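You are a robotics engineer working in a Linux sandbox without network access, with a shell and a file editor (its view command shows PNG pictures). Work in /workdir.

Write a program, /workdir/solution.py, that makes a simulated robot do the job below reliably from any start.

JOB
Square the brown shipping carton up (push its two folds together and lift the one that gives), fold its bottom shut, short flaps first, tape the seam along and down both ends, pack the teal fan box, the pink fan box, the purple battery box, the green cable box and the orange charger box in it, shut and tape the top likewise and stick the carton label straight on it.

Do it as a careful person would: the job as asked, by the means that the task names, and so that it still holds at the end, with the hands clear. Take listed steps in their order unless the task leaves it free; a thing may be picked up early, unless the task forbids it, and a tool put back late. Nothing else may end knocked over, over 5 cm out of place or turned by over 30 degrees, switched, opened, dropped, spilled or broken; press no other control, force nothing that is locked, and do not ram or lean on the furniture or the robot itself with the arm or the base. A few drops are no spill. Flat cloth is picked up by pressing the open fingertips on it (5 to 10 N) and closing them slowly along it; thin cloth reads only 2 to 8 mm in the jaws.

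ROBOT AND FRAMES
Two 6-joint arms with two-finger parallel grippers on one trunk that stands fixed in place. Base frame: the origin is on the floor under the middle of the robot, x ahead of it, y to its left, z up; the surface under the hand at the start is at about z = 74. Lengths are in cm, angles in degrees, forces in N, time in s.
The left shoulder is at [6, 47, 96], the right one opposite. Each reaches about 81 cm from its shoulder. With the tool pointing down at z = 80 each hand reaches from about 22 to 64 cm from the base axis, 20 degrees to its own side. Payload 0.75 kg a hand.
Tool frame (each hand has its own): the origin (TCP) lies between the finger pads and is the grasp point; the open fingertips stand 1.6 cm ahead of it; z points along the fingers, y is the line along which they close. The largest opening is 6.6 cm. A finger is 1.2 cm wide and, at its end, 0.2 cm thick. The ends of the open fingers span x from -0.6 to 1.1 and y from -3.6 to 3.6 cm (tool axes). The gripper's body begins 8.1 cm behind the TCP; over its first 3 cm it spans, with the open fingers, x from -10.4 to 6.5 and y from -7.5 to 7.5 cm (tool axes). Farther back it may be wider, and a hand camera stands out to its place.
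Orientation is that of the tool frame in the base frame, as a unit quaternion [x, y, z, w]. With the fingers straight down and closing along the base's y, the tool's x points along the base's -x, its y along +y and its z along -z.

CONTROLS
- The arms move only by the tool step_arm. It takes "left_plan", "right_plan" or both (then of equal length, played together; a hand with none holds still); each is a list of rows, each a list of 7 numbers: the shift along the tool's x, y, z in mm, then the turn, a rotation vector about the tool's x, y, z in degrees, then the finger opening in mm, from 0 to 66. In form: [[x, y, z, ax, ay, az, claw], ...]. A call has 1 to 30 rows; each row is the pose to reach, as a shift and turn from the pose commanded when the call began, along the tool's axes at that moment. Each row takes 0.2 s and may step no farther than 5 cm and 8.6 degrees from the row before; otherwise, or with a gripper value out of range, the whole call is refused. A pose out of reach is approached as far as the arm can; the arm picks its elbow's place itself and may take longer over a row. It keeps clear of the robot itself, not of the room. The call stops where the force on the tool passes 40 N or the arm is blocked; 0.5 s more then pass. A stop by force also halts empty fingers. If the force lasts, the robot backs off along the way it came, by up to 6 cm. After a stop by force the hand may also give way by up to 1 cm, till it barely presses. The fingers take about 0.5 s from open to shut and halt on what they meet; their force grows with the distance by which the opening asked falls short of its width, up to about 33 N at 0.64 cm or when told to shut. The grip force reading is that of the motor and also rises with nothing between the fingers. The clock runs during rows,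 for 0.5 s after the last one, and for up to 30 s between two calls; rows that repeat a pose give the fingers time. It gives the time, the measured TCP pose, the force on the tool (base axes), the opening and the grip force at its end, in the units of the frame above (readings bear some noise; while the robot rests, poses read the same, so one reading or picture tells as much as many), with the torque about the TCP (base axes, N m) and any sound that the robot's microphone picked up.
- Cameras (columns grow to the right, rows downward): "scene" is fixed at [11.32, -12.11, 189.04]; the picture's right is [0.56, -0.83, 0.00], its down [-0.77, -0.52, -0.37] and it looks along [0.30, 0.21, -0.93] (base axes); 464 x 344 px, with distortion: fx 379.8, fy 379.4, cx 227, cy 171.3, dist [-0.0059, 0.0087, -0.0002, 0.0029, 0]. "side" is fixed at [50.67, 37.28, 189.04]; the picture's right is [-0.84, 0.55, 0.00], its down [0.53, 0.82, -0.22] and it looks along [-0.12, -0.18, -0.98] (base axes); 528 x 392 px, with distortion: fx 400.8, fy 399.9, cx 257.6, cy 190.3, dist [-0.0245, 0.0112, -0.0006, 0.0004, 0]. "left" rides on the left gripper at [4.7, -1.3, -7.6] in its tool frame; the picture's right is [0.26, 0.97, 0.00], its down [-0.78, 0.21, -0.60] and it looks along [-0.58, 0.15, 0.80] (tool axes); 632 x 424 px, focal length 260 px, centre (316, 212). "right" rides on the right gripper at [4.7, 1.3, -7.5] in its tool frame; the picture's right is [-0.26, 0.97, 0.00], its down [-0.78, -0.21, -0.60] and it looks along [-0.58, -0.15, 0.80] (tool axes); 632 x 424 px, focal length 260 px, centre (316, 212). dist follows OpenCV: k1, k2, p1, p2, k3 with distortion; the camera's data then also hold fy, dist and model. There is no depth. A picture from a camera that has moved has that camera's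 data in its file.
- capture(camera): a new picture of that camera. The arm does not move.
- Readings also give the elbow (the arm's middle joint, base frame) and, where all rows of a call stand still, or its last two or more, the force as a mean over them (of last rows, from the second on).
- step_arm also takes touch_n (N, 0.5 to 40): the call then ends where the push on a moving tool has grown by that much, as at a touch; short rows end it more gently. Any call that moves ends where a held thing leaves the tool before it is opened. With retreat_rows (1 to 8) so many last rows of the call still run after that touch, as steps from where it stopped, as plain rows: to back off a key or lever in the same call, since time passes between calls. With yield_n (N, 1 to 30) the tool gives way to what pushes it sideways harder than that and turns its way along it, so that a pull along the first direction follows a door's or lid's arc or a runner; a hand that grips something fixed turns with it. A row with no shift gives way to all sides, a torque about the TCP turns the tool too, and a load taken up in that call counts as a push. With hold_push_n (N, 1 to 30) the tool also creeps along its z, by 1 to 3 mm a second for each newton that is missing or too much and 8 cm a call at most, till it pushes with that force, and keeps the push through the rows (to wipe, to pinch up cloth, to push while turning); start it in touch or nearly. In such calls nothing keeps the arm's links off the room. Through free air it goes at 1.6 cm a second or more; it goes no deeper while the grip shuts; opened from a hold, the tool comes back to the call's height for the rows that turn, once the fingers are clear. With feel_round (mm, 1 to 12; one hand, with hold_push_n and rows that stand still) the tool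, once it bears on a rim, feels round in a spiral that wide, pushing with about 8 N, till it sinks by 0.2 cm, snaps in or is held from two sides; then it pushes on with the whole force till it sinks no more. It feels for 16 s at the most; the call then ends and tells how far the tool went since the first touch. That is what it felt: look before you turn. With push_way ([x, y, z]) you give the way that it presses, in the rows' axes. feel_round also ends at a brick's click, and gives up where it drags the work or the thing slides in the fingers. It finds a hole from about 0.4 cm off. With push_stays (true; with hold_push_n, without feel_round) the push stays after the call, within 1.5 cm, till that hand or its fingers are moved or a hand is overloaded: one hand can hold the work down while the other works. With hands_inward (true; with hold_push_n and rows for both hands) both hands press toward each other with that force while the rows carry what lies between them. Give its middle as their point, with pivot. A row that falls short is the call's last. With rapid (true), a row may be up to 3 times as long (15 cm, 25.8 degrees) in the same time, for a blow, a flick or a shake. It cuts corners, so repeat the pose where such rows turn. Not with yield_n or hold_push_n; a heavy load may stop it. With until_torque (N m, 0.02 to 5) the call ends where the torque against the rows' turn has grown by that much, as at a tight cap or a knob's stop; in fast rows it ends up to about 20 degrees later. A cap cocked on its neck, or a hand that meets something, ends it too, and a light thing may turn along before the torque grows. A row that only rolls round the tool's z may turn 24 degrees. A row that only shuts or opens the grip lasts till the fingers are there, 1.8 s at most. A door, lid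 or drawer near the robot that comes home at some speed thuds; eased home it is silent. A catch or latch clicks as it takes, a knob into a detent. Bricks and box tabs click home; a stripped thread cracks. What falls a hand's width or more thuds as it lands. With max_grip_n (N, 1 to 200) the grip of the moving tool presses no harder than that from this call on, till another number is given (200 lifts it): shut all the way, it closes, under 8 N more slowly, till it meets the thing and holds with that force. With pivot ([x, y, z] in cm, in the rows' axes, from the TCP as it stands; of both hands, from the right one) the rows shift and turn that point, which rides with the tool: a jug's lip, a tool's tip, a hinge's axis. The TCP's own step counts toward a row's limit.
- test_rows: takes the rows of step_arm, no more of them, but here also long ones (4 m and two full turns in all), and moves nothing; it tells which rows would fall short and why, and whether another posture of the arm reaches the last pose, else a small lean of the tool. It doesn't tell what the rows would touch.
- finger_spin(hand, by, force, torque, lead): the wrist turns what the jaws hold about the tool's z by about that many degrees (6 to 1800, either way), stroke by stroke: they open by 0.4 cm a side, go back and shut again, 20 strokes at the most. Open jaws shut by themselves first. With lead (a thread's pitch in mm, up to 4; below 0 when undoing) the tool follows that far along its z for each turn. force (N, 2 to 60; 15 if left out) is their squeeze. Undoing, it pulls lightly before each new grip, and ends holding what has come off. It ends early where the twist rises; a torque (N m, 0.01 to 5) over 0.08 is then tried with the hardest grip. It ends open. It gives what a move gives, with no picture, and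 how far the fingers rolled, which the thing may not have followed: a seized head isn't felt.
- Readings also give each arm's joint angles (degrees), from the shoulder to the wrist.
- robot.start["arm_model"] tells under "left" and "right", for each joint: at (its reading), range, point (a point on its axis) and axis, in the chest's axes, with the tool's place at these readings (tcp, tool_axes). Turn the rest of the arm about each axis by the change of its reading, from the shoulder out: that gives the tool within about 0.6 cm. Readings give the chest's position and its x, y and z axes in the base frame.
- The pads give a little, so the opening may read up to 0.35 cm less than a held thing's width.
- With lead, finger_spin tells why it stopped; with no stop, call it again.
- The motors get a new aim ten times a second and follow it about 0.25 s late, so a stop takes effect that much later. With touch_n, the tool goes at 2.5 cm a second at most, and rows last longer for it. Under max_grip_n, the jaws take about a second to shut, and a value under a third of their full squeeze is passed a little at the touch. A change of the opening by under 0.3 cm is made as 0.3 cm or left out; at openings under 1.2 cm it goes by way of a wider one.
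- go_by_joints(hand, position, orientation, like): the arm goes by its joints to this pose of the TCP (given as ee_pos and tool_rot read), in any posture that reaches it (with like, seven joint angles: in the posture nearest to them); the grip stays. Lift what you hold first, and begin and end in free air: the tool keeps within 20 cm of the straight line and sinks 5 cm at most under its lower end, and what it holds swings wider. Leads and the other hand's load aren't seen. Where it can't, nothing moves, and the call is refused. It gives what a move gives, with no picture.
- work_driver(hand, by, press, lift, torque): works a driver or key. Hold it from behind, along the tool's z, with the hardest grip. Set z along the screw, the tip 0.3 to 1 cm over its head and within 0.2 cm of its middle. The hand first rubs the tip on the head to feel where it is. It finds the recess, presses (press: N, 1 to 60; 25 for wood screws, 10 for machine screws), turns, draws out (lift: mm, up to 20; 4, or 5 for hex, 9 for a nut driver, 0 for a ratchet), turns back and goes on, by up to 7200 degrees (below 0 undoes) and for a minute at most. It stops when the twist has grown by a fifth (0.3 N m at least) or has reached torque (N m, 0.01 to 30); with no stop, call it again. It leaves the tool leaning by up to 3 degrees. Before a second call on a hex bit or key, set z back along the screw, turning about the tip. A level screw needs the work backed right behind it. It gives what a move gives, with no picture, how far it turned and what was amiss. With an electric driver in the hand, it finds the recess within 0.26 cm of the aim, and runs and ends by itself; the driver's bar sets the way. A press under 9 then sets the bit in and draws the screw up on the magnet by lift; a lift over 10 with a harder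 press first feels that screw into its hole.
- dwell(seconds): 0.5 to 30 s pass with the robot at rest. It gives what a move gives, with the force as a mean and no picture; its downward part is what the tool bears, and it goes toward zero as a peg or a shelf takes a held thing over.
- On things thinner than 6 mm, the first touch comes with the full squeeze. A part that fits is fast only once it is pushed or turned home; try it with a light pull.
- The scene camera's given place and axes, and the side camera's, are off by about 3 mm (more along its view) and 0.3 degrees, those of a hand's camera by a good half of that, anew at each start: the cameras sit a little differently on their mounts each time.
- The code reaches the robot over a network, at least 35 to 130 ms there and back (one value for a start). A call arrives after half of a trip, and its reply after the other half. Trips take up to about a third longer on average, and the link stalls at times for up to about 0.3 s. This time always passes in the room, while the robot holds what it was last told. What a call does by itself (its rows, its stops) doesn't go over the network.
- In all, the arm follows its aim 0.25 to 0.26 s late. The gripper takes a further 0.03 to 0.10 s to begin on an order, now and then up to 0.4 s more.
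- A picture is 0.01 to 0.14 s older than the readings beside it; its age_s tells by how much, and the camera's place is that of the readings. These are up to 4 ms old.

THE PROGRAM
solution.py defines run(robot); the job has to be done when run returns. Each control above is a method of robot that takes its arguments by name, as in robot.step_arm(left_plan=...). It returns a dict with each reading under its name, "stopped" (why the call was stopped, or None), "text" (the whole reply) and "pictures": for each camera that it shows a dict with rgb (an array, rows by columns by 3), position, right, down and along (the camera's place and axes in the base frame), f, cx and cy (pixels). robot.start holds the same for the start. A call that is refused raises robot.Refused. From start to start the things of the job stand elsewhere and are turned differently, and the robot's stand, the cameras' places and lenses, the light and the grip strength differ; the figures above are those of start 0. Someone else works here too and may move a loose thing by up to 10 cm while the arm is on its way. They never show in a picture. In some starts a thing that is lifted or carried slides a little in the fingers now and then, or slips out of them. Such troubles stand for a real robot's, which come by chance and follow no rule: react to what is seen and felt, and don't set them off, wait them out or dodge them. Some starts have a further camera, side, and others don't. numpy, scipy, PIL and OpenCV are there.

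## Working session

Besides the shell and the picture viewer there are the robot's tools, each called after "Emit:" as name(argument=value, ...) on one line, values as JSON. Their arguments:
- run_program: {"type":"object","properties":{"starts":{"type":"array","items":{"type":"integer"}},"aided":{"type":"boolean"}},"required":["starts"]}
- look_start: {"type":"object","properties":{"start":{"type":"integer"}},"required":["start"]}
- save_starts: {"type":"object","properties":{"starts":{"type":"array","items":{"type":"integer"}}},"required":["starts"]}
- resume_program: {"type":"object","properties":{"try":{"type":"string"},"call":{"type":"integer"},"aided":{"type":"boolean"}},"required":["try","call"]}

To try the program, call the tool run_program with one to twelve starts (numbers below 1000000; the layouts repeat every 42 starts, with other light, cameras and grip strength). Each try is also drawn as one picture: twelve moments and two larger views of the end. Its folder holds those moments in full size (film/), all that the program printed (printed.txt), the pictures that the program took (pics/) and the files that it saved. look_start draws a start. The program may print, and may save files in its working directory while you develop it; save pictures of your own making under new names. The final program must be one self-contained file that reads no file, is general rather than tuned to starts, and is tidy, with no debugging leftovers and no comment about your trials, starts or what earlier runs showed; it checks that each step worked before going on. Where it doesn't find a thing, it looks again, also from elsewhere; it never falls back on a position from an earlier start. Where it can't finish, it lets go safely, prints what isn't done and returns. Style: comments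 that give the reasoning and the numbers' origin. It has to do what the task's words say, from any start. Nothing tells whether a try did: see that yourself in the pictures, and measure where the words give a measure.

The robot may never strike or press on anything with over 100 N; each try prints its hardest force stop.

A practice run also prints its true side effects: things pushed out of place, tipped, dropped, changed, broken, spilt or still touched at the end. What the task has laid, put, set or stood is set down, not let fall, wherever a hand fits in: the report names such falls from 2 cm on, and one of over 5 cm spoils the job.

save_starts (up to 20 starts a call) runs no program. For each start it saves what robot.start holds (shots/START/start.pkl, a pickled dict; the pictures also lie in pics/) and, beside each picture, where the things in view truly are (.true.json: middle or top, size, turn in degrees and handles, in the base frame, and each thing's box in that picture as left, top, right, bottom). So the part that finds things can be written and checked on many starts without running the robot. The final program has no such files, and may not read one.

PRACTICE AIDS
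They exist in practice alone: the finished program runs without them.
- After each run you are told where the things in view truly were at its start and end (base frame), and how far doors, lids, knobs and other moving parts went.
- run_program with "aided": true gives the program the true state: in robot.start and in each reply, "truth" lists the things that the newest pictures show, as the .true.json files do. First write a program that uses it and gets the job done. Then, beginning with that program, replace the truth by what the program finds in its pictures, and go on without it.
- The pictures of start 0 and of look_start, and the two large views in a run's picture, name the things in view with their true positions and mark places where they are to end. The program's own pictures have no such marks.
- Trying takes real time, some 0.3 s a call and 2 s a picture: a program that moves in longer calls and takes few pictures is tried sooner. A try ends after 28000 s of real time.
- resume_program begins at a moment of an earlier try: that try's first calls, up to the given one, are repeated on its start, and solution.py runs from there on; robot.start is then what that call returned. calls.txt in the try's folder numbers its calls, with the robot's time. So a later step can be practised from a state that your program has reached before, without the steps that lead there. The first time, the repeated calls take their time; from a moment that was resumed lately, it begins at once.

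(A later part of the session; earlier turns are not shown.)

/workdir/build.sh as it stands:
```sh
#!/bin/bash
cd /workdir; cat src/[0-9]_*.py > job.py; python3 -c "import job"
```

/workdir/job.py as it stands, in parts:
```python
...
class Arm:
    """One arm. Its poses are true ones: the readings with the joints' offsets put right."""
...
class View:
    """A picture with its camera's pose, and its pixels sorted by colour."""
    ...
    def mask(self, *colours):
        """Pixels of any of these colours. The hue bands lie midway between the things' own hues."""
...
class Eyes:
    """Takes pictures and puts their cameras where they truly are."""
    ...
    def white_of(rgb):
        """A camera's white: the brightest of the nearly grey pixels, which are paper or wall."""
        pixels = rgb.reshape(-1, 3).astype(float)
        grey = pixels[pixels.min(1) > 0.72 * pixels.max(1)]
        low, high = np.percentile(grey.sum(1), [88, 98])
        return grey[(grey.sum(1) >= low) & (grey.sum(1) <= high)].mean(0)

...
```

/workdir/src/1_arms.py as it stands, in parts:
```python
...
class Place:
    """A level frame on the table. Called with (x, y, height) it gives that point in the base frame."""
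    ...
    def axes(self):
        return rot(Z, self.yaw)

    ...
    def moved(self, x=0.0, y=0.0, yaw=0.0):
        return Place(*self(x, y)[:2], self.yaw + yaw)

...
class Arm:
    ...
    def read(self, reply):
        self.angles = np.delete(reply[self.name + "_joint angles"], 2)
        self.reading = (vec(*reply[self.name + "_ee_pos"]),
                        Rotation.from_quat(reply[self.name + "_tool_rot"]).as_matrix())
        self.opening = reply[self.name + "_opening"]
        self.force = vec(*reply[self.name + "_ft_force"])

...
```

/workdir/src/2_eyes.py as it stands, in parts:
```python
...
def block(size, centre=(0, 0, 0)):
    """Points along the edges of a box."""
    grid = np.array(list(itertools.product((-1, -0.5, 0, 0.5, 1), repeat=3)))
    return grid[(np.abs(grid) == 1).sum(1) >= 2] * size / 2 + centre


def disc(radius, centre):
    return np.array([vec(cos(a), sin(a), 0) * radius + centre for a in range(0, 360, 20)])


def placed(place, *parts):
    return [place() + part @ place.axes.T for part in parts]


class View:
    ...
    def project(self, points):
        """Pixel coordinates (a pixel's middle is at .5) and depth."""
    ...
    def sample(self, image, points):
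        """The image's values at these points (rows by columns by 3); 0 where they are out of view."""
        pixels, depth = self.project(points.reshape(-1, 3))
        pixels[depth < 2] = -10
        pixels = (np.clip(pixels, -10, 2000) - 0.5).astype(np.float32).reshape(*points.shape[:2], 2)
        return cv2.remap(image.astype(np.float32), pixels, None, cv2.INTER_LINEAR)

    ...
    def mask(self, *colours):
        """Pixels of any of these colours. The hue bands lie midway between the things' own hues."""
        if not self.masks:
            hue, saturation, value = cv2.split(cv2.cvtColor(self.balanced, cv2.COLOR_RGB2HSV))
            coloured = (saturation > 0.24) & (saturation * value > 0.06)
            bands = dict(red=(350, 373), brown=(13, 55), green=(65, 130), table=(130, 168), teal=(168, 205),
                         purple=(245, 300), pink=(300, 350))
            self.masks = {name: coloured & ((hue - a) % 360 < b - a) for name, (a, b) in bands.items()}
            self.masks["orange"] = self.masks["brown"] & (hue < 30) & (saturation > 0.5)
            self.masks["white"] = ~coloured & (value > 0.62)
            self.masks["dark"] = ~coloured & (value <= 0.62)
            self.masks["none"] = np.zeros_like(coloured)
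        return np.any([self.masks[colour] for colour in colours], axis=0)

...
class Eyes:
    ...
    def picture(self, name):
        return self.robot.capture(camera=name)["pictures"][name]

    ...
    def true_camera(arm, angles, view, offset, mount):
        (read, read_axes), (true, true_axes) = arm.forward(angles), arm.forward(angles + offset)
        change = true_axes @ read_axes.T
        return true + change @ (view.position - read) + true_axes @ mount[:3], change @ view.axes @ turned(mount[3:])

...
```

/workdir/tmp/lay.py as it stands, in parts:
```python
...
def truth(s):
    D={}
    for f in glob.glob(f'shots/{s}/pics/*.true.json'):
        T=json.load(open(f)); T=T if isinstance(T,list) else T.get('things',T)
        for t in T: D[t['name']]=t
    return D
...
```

View /workdir/tmp/m1.png

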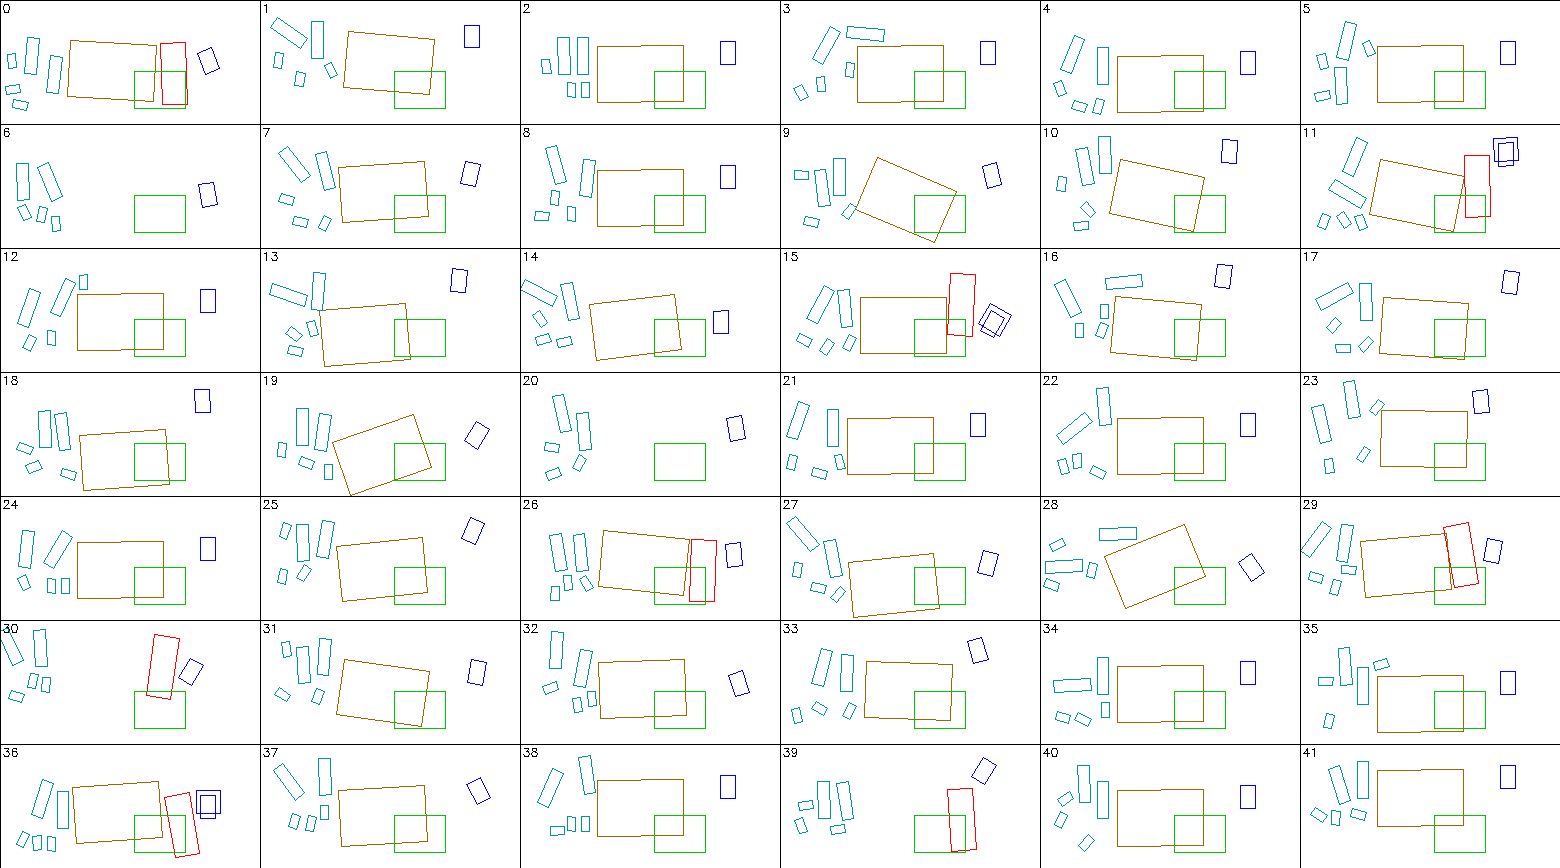

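```bash
cd /workdir; python3 - <<'P'
import pickle,numpy as np,cv2
from PIL import Image
d=pickle.load(open('runs/062_start13/cal.pkl','rb'))
print([p[0] for p in d['pics']])
ims=[cv2.resize(p[1]['rgb'],(474,318),interpolation=cv2.INTER_AREA) for p in d['pics'][:12]]
Image.fromarray(np.vstack([np.hstack(ims[i:i+3]) for i in range(0,12,3)])).save('tmp/m2.png')
P
```

```text
['left', 'right', 'left', 'right', 'left', 'right', 'left', 'right', 'left', 'right', 'scene', 'side', 'left', 'right', 'left', 'right', 'left', 'right', 'left', 'right', 'left', 'right']
```

View /workdir/tmp/m2.png

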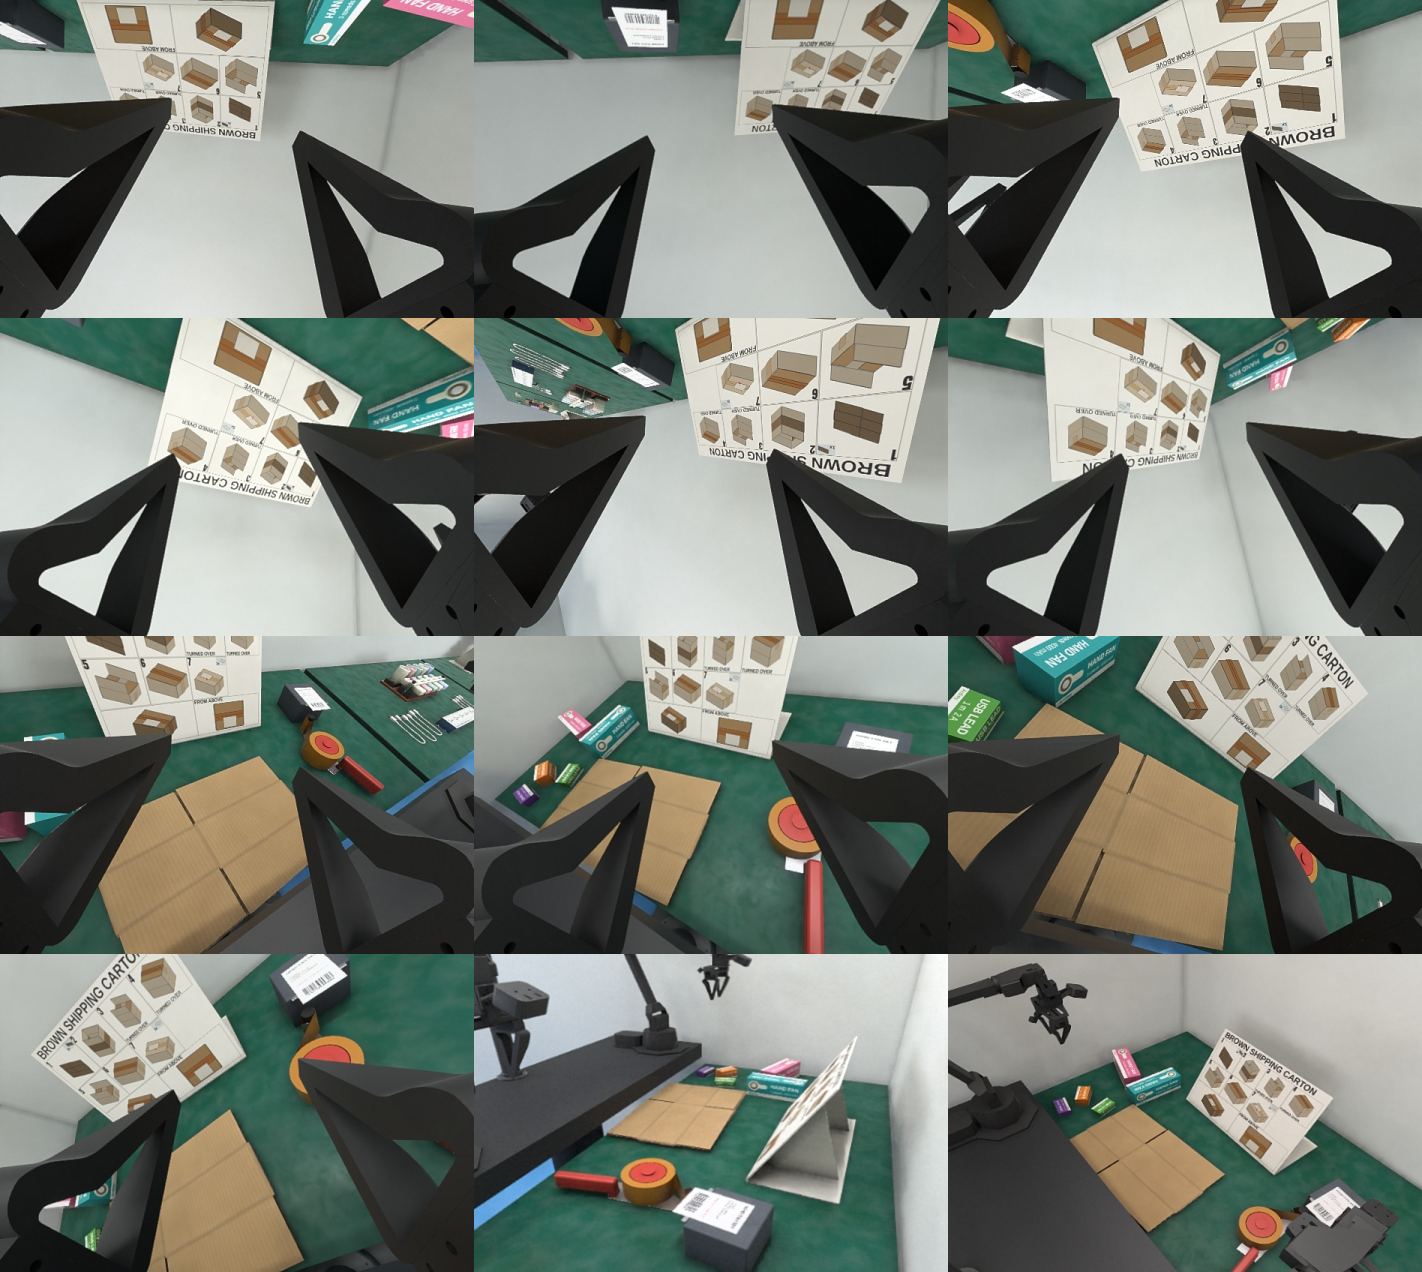

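```bash
cd /workdir; ./build.sh; cat > tmp/pal.py <<'P'
import sys; sys.path.insert(0,'/workdir')
from job import *
import pickle
from PIL import Image
PAL={'dark':(20,20,20),'table':(0,70,30),'teal':(0,220,220),'green':(100,255,0),'purple':(140,0,220),'pink':(255,120,200),'red':(255,0,0),'brown':(150,110,60),'orange':(255,150,0),'white':(255,255,255)}
def paint(v):
    o=np.zeros_like(v.rgb)+np.uint8([0,0,255])
    for k,c in PAL.items(): o[v.mask(k)]=c
    return o
def start_view(s,c):
    p=pickle.load(open(f'/workdir/shots/{s}/start.pkl','rb'))['pictures'].get(c)
    return p and View(p,Eyes.white_of(p['rgb']))
def sheet(ims,cols,size,out='tmp/m1.png'):
    ims=[cv2.resize(a,size,interpolation=cv2.INTER_AREA if a.shape[1]>size[0] else cv2.INTER_NEAREST) for a in ims]
    ims+=[ims[0]*0]*(-len(ims)%cols)
    Image.fromarray(np.vstack([np.hstack(ims[i:i+cols]) for i in range(0,len(ims),cols)])).save(out)
if __name__=='__main__':
    out=[]
    for s,c in ((6,'side'),(28,'side'),(36,'side'),(39,'side'),(3,'left'),(9,'left'),(36,'left'),(30,'scene')):
        v=start_view(s,c); out+=[v.rgb,paint(v)]
    sheet(out,4,(400,280))
P
python3 tmp/pal.py; python3 - <<'P'
import pickle
for s in range(62):
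    p=pickle.load(open(f'/workdir/shots/{s}/start.pkl','rb'))['pictures']
    print(s,*[f"{c}:{[round(x) for x in p[c]['position']]} {p[c]['rgb'].shape[1]}/{p[c]['f']:.0f}" for c in ('scene','side') if c in p],end=' | ' if s%3<2 else '\n')
P
```

```text
0 scene:[11, -12, 189] 464/380 side:[51, 37, 189] 528/401 | 1 scene:[2, -119, 121] 464/465 side:[-2, -11, 219] 528/521 | 2 scene:[-35, -92, 146] 464/465 side:[18, -9, 187] 528/441
3 scene:[70, -85, 110] 464/464 side:[14, 39, 184] 528/416 | 4 scene:[-14, -74, 127] 464/406 side:[2, 11, 187] 528/449 | 5 scene:[30, -119, 138] 464/465 side:[4, 6, 186] 528/432
6 scene:[70, -77, 127] 464/356 side:[6, -6, 188] 528/418 | 7 scene:[26, -92, 111] 464/465 side:[18, 1, 190] 528/438 | 8 scene:[29, -86, 124] 464/424 side:[11, 12, 188] 528/439
9 scene:[44, -91, 122] 464/403 side:[-13, 1, 220] 528/521 | 10 scene:[69, -117, 118] 464/465 side:[-11, -54, 145] 528/466 | 11 scene:[75, -117, 144] 464/465 side:[6, 25, 186] 528/483
12 scene:[-11, -73, 125] 464/404 side:[18, 10, 189] 528/388 | 13 scene:[77, -79, 125] 464/372 side:[0, -48, 173] 528/439 | 14 scene:[29, -85, 110] 464/465 side:[16, 8, 190] 528/426
15 scene:[-26, -64, 130] 464/389 side:[12, 7, 189] 528/380 | 16 scene:[21, -84, 111] 464/401 side:[13, 4, 189] 528/451 | 17 scene:[77, -125, 113] 464/465 side:[5, 6, 192] 528/460
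18 scene:[71, -115, 145] 464/465 side:[2, 42, 223] 528/521 | 19 scene:[25, -130, 123] 464/465 side:[13, 8, 192] 528/421 | 20 scene:[26, -93, 120] 464/450 side:[18, 2, 190] 528/446
21 scene:[68, -78, 121] 464/386 side:[19, 11, 190] 528/407 | 22 scene:[12, -79, 132] 464/415 side:[2, -7, 220] 528/521 | 23 scene:[21, -77, 114] 464/447 side:[12, 6, 184] 528/481
24 scene:[-3, -3, 219] 464/465 side:[68, 2, 186] 528/428 | 25 scene:[22, -4, 194] 464/390 side:[82, 51, 175] 528/414 | 26 scene:[-107, -141, 181] 464/465 side:[13, 8, 186] 528/426
27 scene:[31, -84, 132] 464/358 side:[7, 2, 190] 528/413 | 28 scene:[19, -89, 123] 464/414 side:[9, -1, 191] 528/392 | 29 scene:[38, -78, 127] 464/373 side:[22, -15, 185] 528/370
30 scene:[35, -114, 120] 464/465 side:[28, 2, 187] 528/411 | 31 scene:[55, 16, 192] 464/359 side:[-65, -109, 179] 528/521 | 32 scene:[-3, -123, 114] 464/465 side:[57, 12, 189] 528/346
33 scene:[5, -79, 129] 464/403 side:[-1, 21, 223] 528/521 | 34 scene:[4, -115, 136] 464/465 side:[13, 2, 189] 528/410 | 35 scene:[14, 3, 188] 464/406 side:[56, -49, 170] 528/321
36 scene:[-32, -103, 142] 464/465 side:[9, -18, 187] 528/387 | 37 scene:[43, -95, 122] 464/399 side:[-7, 14, 221] 528/521 | 38 scene:[22, -84, 126] 464/441 side:[56, 13, 190] 528/410
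39 scene:[12, 4, 196] 464/423 side:[66, -1, 230] 528/501 | 40 scene:[18, -86, 121] 464/464 side:[4, 20, 185] 528/501 | 41 scene:[31, -84, 127] 464/414 side:[27, 12, 190] 528/455
42 scene:[-4, 14, 186] 464/395 side:[71, -11, 186] 528/372 | 43 scene:[5, -82, 119] 464/465 side:[-6, 18, 219] 528/521 | 44 scene:[-23, -61, 131] 464/398 side:[13, 20, 186] 528/477
45 scene:[1, -77, 130] 464/422 side:[13, 8, 189] 528/460 | 46 scene:[23, -120, 141] 464/465 side:[2, -2, 187] 528/373 | 47 scene:[17, 0, 189] 464/352 side:[64, 17, 224] 528/521
48 scene:[52, -86, 121] 464/389 side:[-1, 46, 217] 528/521 | 49 scene:[-13, -110, 140] 464/465 side:[13, 12, 189] 528/394 | 50 scene:[71, -84, 114] 464/430 side:[17, 9, 189] 528/415
51 scene:[50, -94, 107] 464/465 side:[-27, -59, 194] 528/521 | 52 scene:[18, -83, 111] 464/438 side:[17, 17, 188] 528/519 | 53 scene:[30, -91, 115] 464/448 side:[16, -17, 188] 528/425
54 scene:[60, -84, 122] 464/380 side:[-7, 37, 215] 528/521 | 55 scene:[0, -85, 120] 464/375 side:[13, -14, 190] 528/402 | 56 scene:[-103, -140, 182] 464/465 side:[5, 12, 187] 528/436
57 scene:[-60, -76, 142] 464/465 side:[4, 13, 187] 528/438 | 58 scene:[78, -75, 118] 464/416 side:[6, 10, 223] 528/521 | 59 scene:[9, -87, 132] 464/425 side:[7, -18, 189] 528/423
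60 scene:[19, -94, 110] 464/388 side:[5, -3, 189] 528/400 | 61 scene:[-39, -60, 125] 464/377 side:[7, -5, 190] 528/415 | 
```

View /workdir/tmp/m1.png

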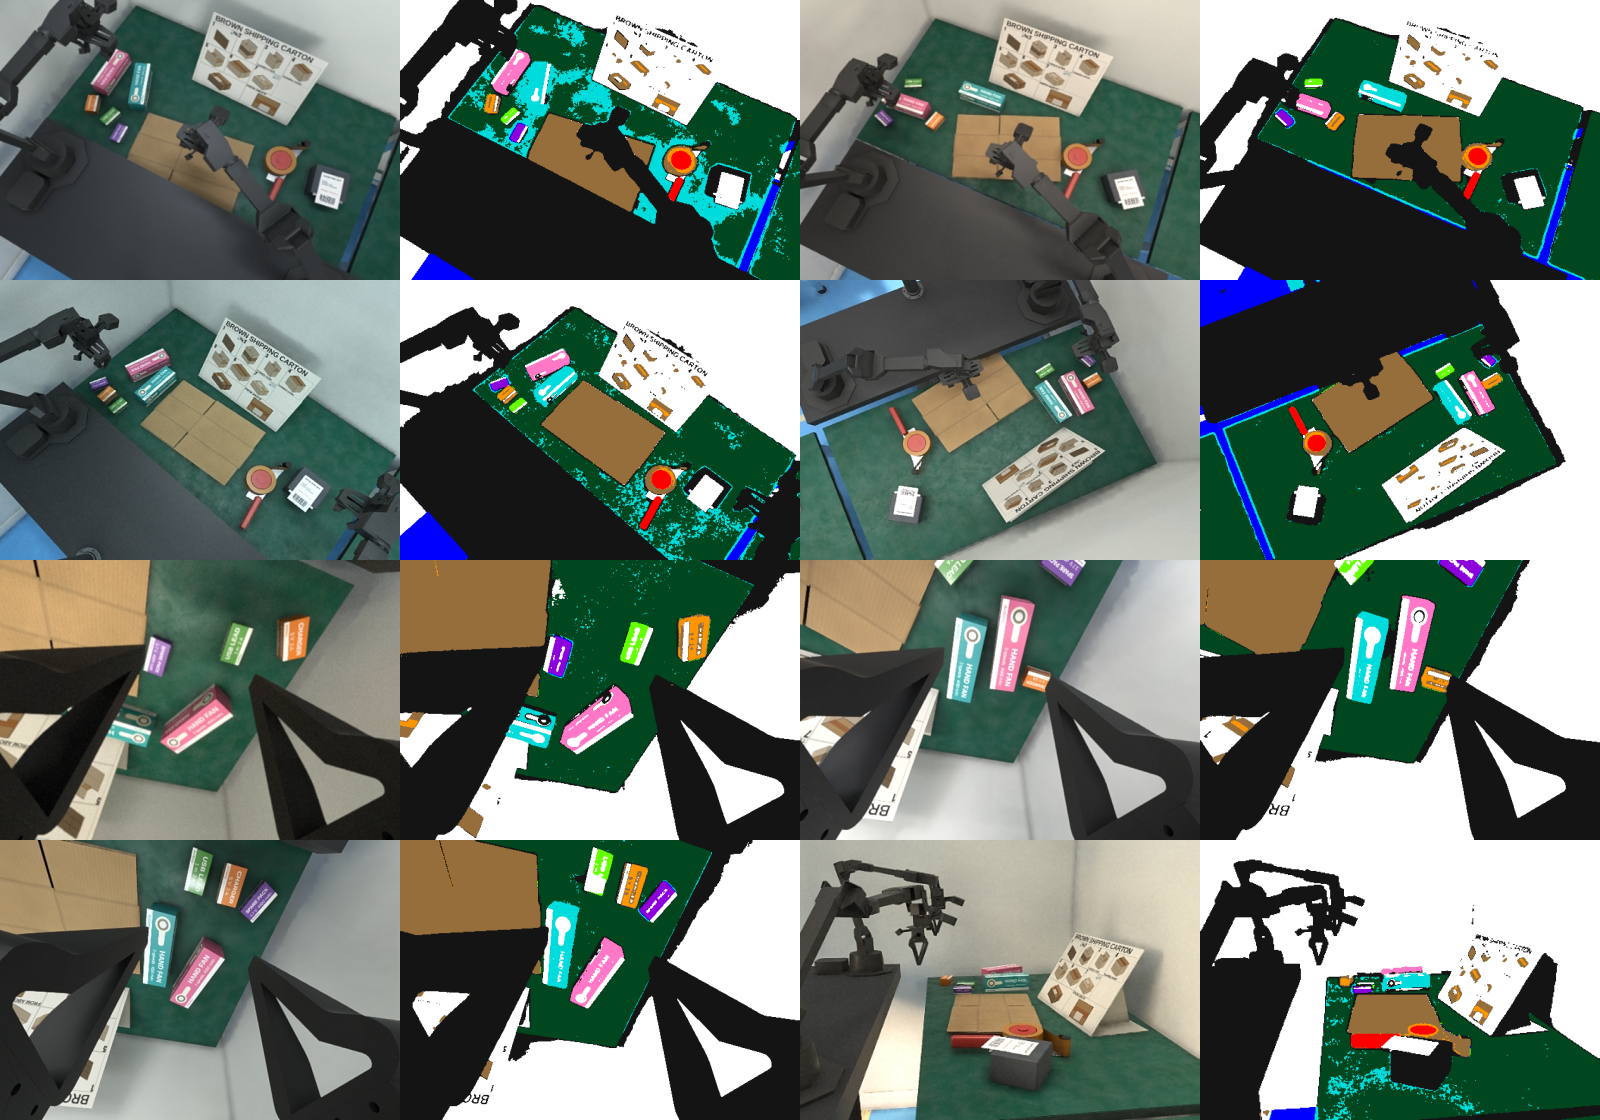

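```bash
cd /workdir; cat > tmp/hues.py <<'P'
import sys; sys.path.insert(0,'/workdir/tmp')
from pal import *
from lay import truth
np.set_printoptions(precision=2,suppress=True,linewidth=200)
rows={}
for s in range(62):
    D=truth(s)
    for c in ('scene','side','left'):
        v=start_view(s,c)
        H,S,V=cv2.split(cv2.cvtColor(v.balanced,cv2.COLOR_RGB2HSV))
        g=(H>135)&(H<180)&(S>0.24)&(S*V>0.06)
        if g.sum()<2000: continue
        h0=np.median(H[g])
        rows.setdefault('table',[]).append([h0,*(np.percentile(H[g],[2,90])-h0),np.median(S[g]),np.median(V[g]),np.percentile(S[g],2)])
        if c=='left' or v.position[2]<170: continue
        for n,lo,hi in (('teal fan box',160,220),('pink fan box',300,365),('green cable box',60,135),('orange charger box',5,50),('purple battery box',230,300)):
            if n not in D: continue
            t=D[n]; P=Place(*t['centre'][:2],t['yaw']); sz=np.array(t['size'])
            px,_=v.project(placed(P,block(sz*[.8,.8,1],(0,0,sz[2]/2)))[0])
            m=np.zeros(H.shape,np.uint8); cv2.fillConvexPoly(m,cv2.convexHull(px.astype(np.int32)),1)
            hh=(H-lo)%360+lo; m=(m>0)&(S>0.24)&(S*V>0.06)&(hh<hi)
            if m.sum()>20: rows.setdefault(n,[]).append([*np.percentile(hh[m],[10,50,90]),np.percentile(hh[m],15)-h0,np.median(S[m]),np.median(V[m])])
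        m=v.mask('brown'); rows.setdefault('brown',[]).append([*np.percentile(H[m],[10,50,90]),0,np.median(S[m]),np.median(V[m])])
        m=v.mask('red'); hh=(H+180)%360-180; rows.setdefault('red',[]).append([*np.percentile(hh[m],[10,50,90]),0,np.median(S[m]),np.median(V[m])])
for k,r in rows.items(): print(k,len(r)); print(np.percentile(r,[1,10,50,90,99],axis=0))
P
python3 tmp/hues.py
```

```text
table 186
[[156.88 -11.84   2.23   0.4    0.32   0.25]
 [159.13  -8.79   2.48   0.43   0.35   0.26]
 [162.99  -6.44   2.98   0.45   0.4    0.28]
 [165.98  -5.05   4.03   0.49   0.46   0.32]
 [167.43  -4.44   6.79   0.52   0.5    0.34]]
teal fan box 69
[[171.84 177.87 180.32   9.25   0.34   0.49]
 [173.99 181.21 183.97  13.     0.39   0.64]
 [178.9  184.78 187.83  17.15   0.44   0.82]
 [184.05 186.3  190.81  21.53   0.48   0.94]
 [186.05 188.24 192.7   23.97   0.53   1.  ]]
pink fan box 70
[[323.85 329.82 333.06 159.54   0.3    0.59]
 [327.7  331.87 335.82 164.24   0.34   0.82]
 [332.54 335.15 339.49 169.13   0.38   0.99]
 [337.48 339.24 344.39 177.73   0.41   1.07]
 [340.85 342.13 351.09 182.63   0.43   1.18]]
green cable box 67
[[102.33 106.31 110.09 -56.31   0.28   0.43]
 [105.91 108.58 111.65 -54.29   0.33   0.54]
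 [110.84 112.62 117.2  -52.45   0.36   0.71]
 [114.91 116.89 124.17 -50.23   0.39   0.81]
 [117.35 121.09 131.5  -48.1    0.41   0.88]]
orange charger box 69
[[  20.91   22.25   23.57 -145.11    0.38    0.45]
 [  22.25   23.82   25.16 -142.47    0.48    0.61]
 [  23.92   25.02   26.98 -138.89    0.55    0.89]
 [  25.13   26.65   29.53 -135.26    0.61    1.04]
 [  26.39   28.29   35.11 -133.27    0.65    1.14]]
purple battery box 68
[[251.74 257.43 260.01  88.03   0.29   0.51]
 [258.59 263.76 265.03  95.64   0.33   0.57]
 [263.63 267.57 268.99 101.61   0.37   0.77]
 [268.8  273.12 274.97 109.91   0.41   0.94]
 [270.74 274.72 277.47 113.68   0.44   1.03]]
brown 70
[[27.3  30.48 31.45  0.    0.35  0.62]
 [28.85 31.58 33.18  0.    0.36  0.65]
 [29.96 33.01 34.4   0.    0.39  0.77]
 [31.37 34.12 35.34  0.    0.42  0.87]
 [32.14 34.69 36.73  0.    0.43  0.92]]
red 70
[[-3.63 -1.08  4.31  0.    0.42  0.65]
 [-1.    0.12  6.46  0.    0.45  0.79]
 [ 0.49  1.67  7.53  0.    0.53  0.93]
 [ 2.22  3.1   8.61  0.    0.61  1.01]
 [ 2.94  4.96 10.97  0.    0.67  1.07]]
```

```bash
cd /workdir; python3 - <<'P'
import re
s=open('src/2_eyes.py').read()
old=s[s.index("            bands = dict(red="):s.index('            self.masks["white"]')]
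new='''            # The teal box is only some 20 degrees off the table's hue, so that is taken from the picture.
            teal = np.median(np.r_[hue[coloured & (hue > 140) & (hue < 175)], [163] * 500]) + 9
            bands = dict(red=(352, 373), brown=(13, 55), green=(65, 138), table=(138, teal), teal=(teal, 200),
                         purple=(245, 300), pink=(300, 352))
            self.masks = {name: coloured & ((hue - a) % 360 < b - a) for name, (a, b) in bands.items()}
            self.masks["orange"] = self.masks["brown"] & (hue < 29) & (saturation > 0.44)
'''
open('src/2_eyes.py','w').write(s.replace(old,new))
P
./build.sh; cat > tmp/t2.py <<'P'
import sys; sys.path.insert(0,'/workdir/tmp')
from pal import *
from lay import truth
np.set_printoptions(precision=2,suppress=True,linewidth=200)
def views(run):
    d=pickle.load(open(f'runs/{run}/cal.pkl','rb')); out=[]
    for n,p,T,ang in d['pics']:
        v=View(p,d['white'][n]); v.name=n
        if n in('left','right'):
            a=Arm(n); v.position,v.axes=Eyes.true_camera(a,ang[n],v,*d['arms'][n])
        out.append(v)
    return out
def rect(v,P,z,ext,res=0.08):
    x,y=np.meshgrid(np.arange(ext[1],ext[0],-res),np.arange(ext[3],ext[2],-res),indexing='ij')
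    G=P()+np.dstack([x,y,z+0*x])@P.axes.T
    return np.dstack([v.sample(v.rgb[...,k],G) for k in range(3)]).astype(np.uint8)
if __name__=='__main__':
    V=views('062_start0'); D=truth(0); g=D['red tape gun']; P=Place(*g['centre'][:2],g['yaw'])
    for i,v in enumerate(V):
        px,_=v.project(np.array([P(3,1,5.8),P(-10,-2,3)])); print(i,v.name,v.position,px.round().ravel())
    sheet([V[i].rgb for i in (13,15,17,19)],2,(632,424))
P
python3 tmp/t2.py | tail -14
```

```text
8 left [ 23.55  18.84 107.6 ] [479. 286. 484. 379.]
9 right [ 23.71 -19.54 107.49] [384. 172. 479. 257.]
10 scene [ 11.32 -12.11 189.04] [312. 244. 298. 291.]
11 side [ 50.67  37.28 189.04] [175.  96. 207.  70.]
12 left [ 25.12  43.67 114.19] [-324.   14. -497. -189.]
13 right [ 25.02 -44.02 114.27] [522. 116. 496.   2.]
14 left [ 33.22  34.59 104.89] [ -566.  -101. -1025.  -564.]
15 right [ 33.25 -34.65 105.02] [493.  90. 443. -93.]
16 left [ 33.32  23.61 105.1 ] [-319.  -31. -599. -389.]
17 right [ 33.29 -23.91 105.12] [372. 119. 300. -43.]
18 left [ 40.22  18.45 104.88] [-344. -157. -738. -717.]
19 right [ 40.16 -19.03 104.96] [ 302.   54.  196. -155.]
20 left [ 25.39  13.6  105.22] [ -76.  116. -196.  -81.]
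21 right [ 25.33 -13.76 105.28] [295. 205. 227.  96.]
```

View /workdir/tmp/m1.png

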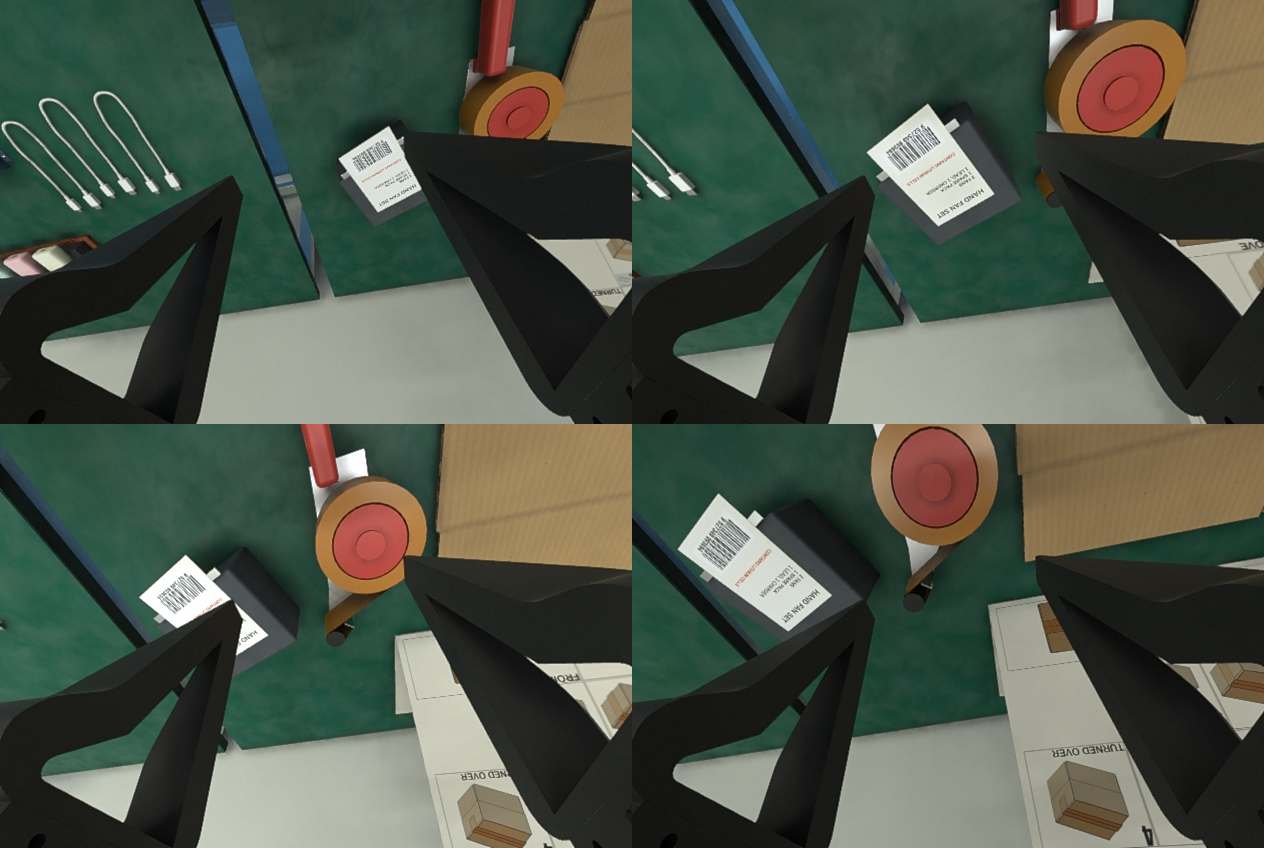

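```bash
cd /workdir; cat > tmp/t3.py <<'P'
import sys; sys.path.insert(0,'/workdir/tmp')
from t2 import *
import time
V=views('062_start0'); D=truth(0); g=D['red tape gun']; P=Place(*g['centre'][:2],g['yaw'])
H=[V[i] for i in (9,13,15,17,19,21,6,7)]
paint=(('red',),('table','brown','white'))
t=time.time()
print('hub',fit(H,paint,lambda u,v,r,z:placed(P,disc(r,(u,v,z))),(3.1,.85,3.7,5.6),(1,1,1,1)))
print('handle',fit(H,paint,lambda u,v,l,w,h,z:placed(P,block(vec(l,w,h),(u,v,z))),(-9.3,-1.8,12,2.3,3.4,2.9),(1,1,1,1,1,1)))
g=D['carton label']; P=Place(*g['centre'][:2],g['yaw'])
print('label',fit([V[i] for i in (15,19)],(('white',),('table','dark')),lambda x,y,a,z:placed(P.moved(x,y,a),block(vec(7.6,11.4,0),(0,0,z))),(0,0,0,7.5),(1,1,5,1)))
for s in (0,13):
    V=views(f'062_start{s}'); D=truth(s)
    g=D['brown shipping carton']; P=Place(*g['centre'][:2],g['yaw']+90).moved(0,-9)
    H=[v for v in V[6:] if v.name in('left','right')]
    pa=(('brown',),('table',))
    print('flat',P,fit(H,pa,lambda x,y,a,l,w,h:placed(P.moved(x,y,a),block(vec(l,w,h),(0,0,h/2))),(0,0,0,28,43,1.3),(1,1,2,1,1,.5)))
    for v in V[6:14]: print(v.name,fit([v],pa,lambda x,y,a:placed(P.moved(x,y,a),block(vec(28.1,43.2,1.3),(0,0,.65))),(0,0,0),(1.5,1.5,2)))
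    for n in D:
        if n.endswith(' box'):
            g=D[n]; P=Place(*g['centre'][:2],g['yaw']); sz=vec(*g['size'])
            print(n,*[fit(vs,((n.split()[0],),('table',)),lambda x,y,a:placed(P.moved(x,y,a),block(sz,(0,0,sz[2]/2))),(0,0,0),(1.5,1.5,8)) for vs in ([V[12]],[V[14]],V[10:12])])
print(time.time()-t)
P
python3 tmp/t3.py
```

```text
hub [3.34 0.89 3.69 5.14]
handle [-9.09 -1.68 13.18  2.28  2.78  2.58]
label [-0.13 -0.45 -0.8   7.36]
flat Place(x=np.float64(40.42897639381351), y=np.float64(8.812334187208837), yaw=-3.0) [ 0.09 -0.19 -0.21 28.49 42.58  0.92]
left [-0.   -0.49  0.26]
right [-0.12  0.19 -0.48]
left [-0.06 -0.65 -0.06]
right [-0.1   0.35 -0.62]
scene [-0.   -0.28  0.6 ]
side [-0.25 -0.02  0.12]
left [ 0.56 -0.13  1.91]
right [  2.92  -0.61 -12.05]
teal fan box [ 0.18 -0.13 -0.68] [ 0.22 -0.14 -0.5 ] [-0.02  0.49  0.19]
pink fan box [-0.16  0.36 -0.91] [-0.24  0.41 -0.76] [ 0.1   0.13 -0.84]
purple battery box [ 0.05  0.46 -0.49] [ 0.09  0.38 -0.65] [-0.11  0.05  1.26]
green cable box [ 0.28 -0.28 -0.36] [ 0.27 -0.46 -0.84] [-0.09  0.35  0.35]
orange charger box [ 0.3   0.42 -0.42] [ 0.43  0.39 -0.91] [-0.19 -0.01  1.05]
flat Place(x=np.float64(32.48440168472892), y=np.float64(12.434247717174289), yaw=5.0) [ 0.02 -0.36 -0.27 28.62 42.38  1.23]
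left [ 0.04 -0.46  0.4 ]
right [ 0.19  0.11 -1.38]
left [-0.07 -0.45 -0.56]
right [ 0.48  0.07 -2.28]
scene [-0.15  1.33 -0.59]
side [ 0.1   0.46 -0.6 ]
left [ 0.36 -0.48 -1.51]
right [-0.37 -0.06  1.39]
teal fan box [-0.48  0.75 -0.14] [-0.52  0.67 -0.43] [-0.15 -0.6  -1.12]
pink fan box [0.28 0.86 0.31] [0.33 0.84 0.01] [-0.84  0.33  0.36]
purple battery box [-0.17 -0.4  -2.76] [ 0.14 -0.18  0.43] [0.6  0.34 1.32]
green cable box [-0.37  0.62 -1.06] [-0.3   0.6  -0.57] [-0.25 -0.48 -0.4 ]
orange charger box [-0.03  0.88 -0.91] [-0.08  0.74 -0.08] [-0.31 -0.25  1.41]
5.2699644565582275
```

```bash
cd /workdir; cat > tmp/t3.py <<'P'
import sys; sys.path.insert(0,'/workdir/tmp')
from t2 import *
ims=[]
for s in (0,13):
    V=views(f'062_start{s}'); D=truth(s)
    v=V[14]; a=cv2.resize(v.rgb,None,fx=2,fy=2,interpolation=cv2.INTER_CUBIC); b=cv2.resize(paint(v),None,fx=2,fy=2,interpolation=cv2.INTER_NEAREST)
    for n in D:
        if n.endswith(' box'):
            g=D[n]; P=Place(*g['centre'][:2],g['yaw']); sz=vec(*g['size'])
            print(n,*[fit(vs,((n.split()[0],'white'),('table',)),lambda x,y,a:placed(Place(P.x+x,P.y+y,P.yaw+a),block(sz,(0,0,sz[2]/2))),(0,0,0),(1.5,1.5,8)) for vs in ([V[12]],[V[14]],V[10:12])])
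            px,_=v.project(placed(P,block(sz,(0,0,sz[2]/2)))[0])
            for im in (a,b): cv2.polylines(im,[cv2.convexHull(((px*2-.5)*16).astype(np.int32))],True,(255,255,0),1,cv2.LINE_AA,4)
    ims+=[a[:520,350:1150],b[:520,350:1150]]
sheet(ims,2,(800,520))
P
python3 tmp/t3.py
```

```text
teal fan box [ 0.16 -0.17 -0.57] [ 0.2  -0.17 -0.53] [0.01 0.4  0.37]
pink fan box [ 0.14 -0.32 -0.77] [ 0.2  -0.43 -0.75] [-0.08  0.17 -0.2 ]
purple battery box [ 0.4  -0.13 -0.84] [ 0.36 -0.16 -0.62] [-0.    0.11  0.82]
green cable box [ 0.3  -0.25 -0.36] [ 0.3  -0.47  0.2 ] [-0.13  0.33  0.29]
orange charger box [ 0.42 -0.24  0.51] [ 0.4  -0.38 -0.11] [-0.37  0.13 -0.23]
teal fan box [ 0.43 -0.77 -0.05] [ 0.48 -0.63 -0.32] [ 0.38  0.72 -1.96]
pink fan box [ 0.73 -0.53  0.31] [ 0.71 -0.52  0.01] [ 4.11 10.77 -0.06]
purple battery box [ 0.54 -0.3   0.49] [ 0.65 -0.37  2.96] [0.05 0.61 1.07]
green cable box [ 0.51 -0.5  -1.06] [ 0.43 -0.48 -0.78] [ 0.12  0.58 -0.25]
orange charger box [ 0.66 -0.47  0.13] [ 0.61 -0.38 -0.19] [0.01 0.49 0.3 ]
```

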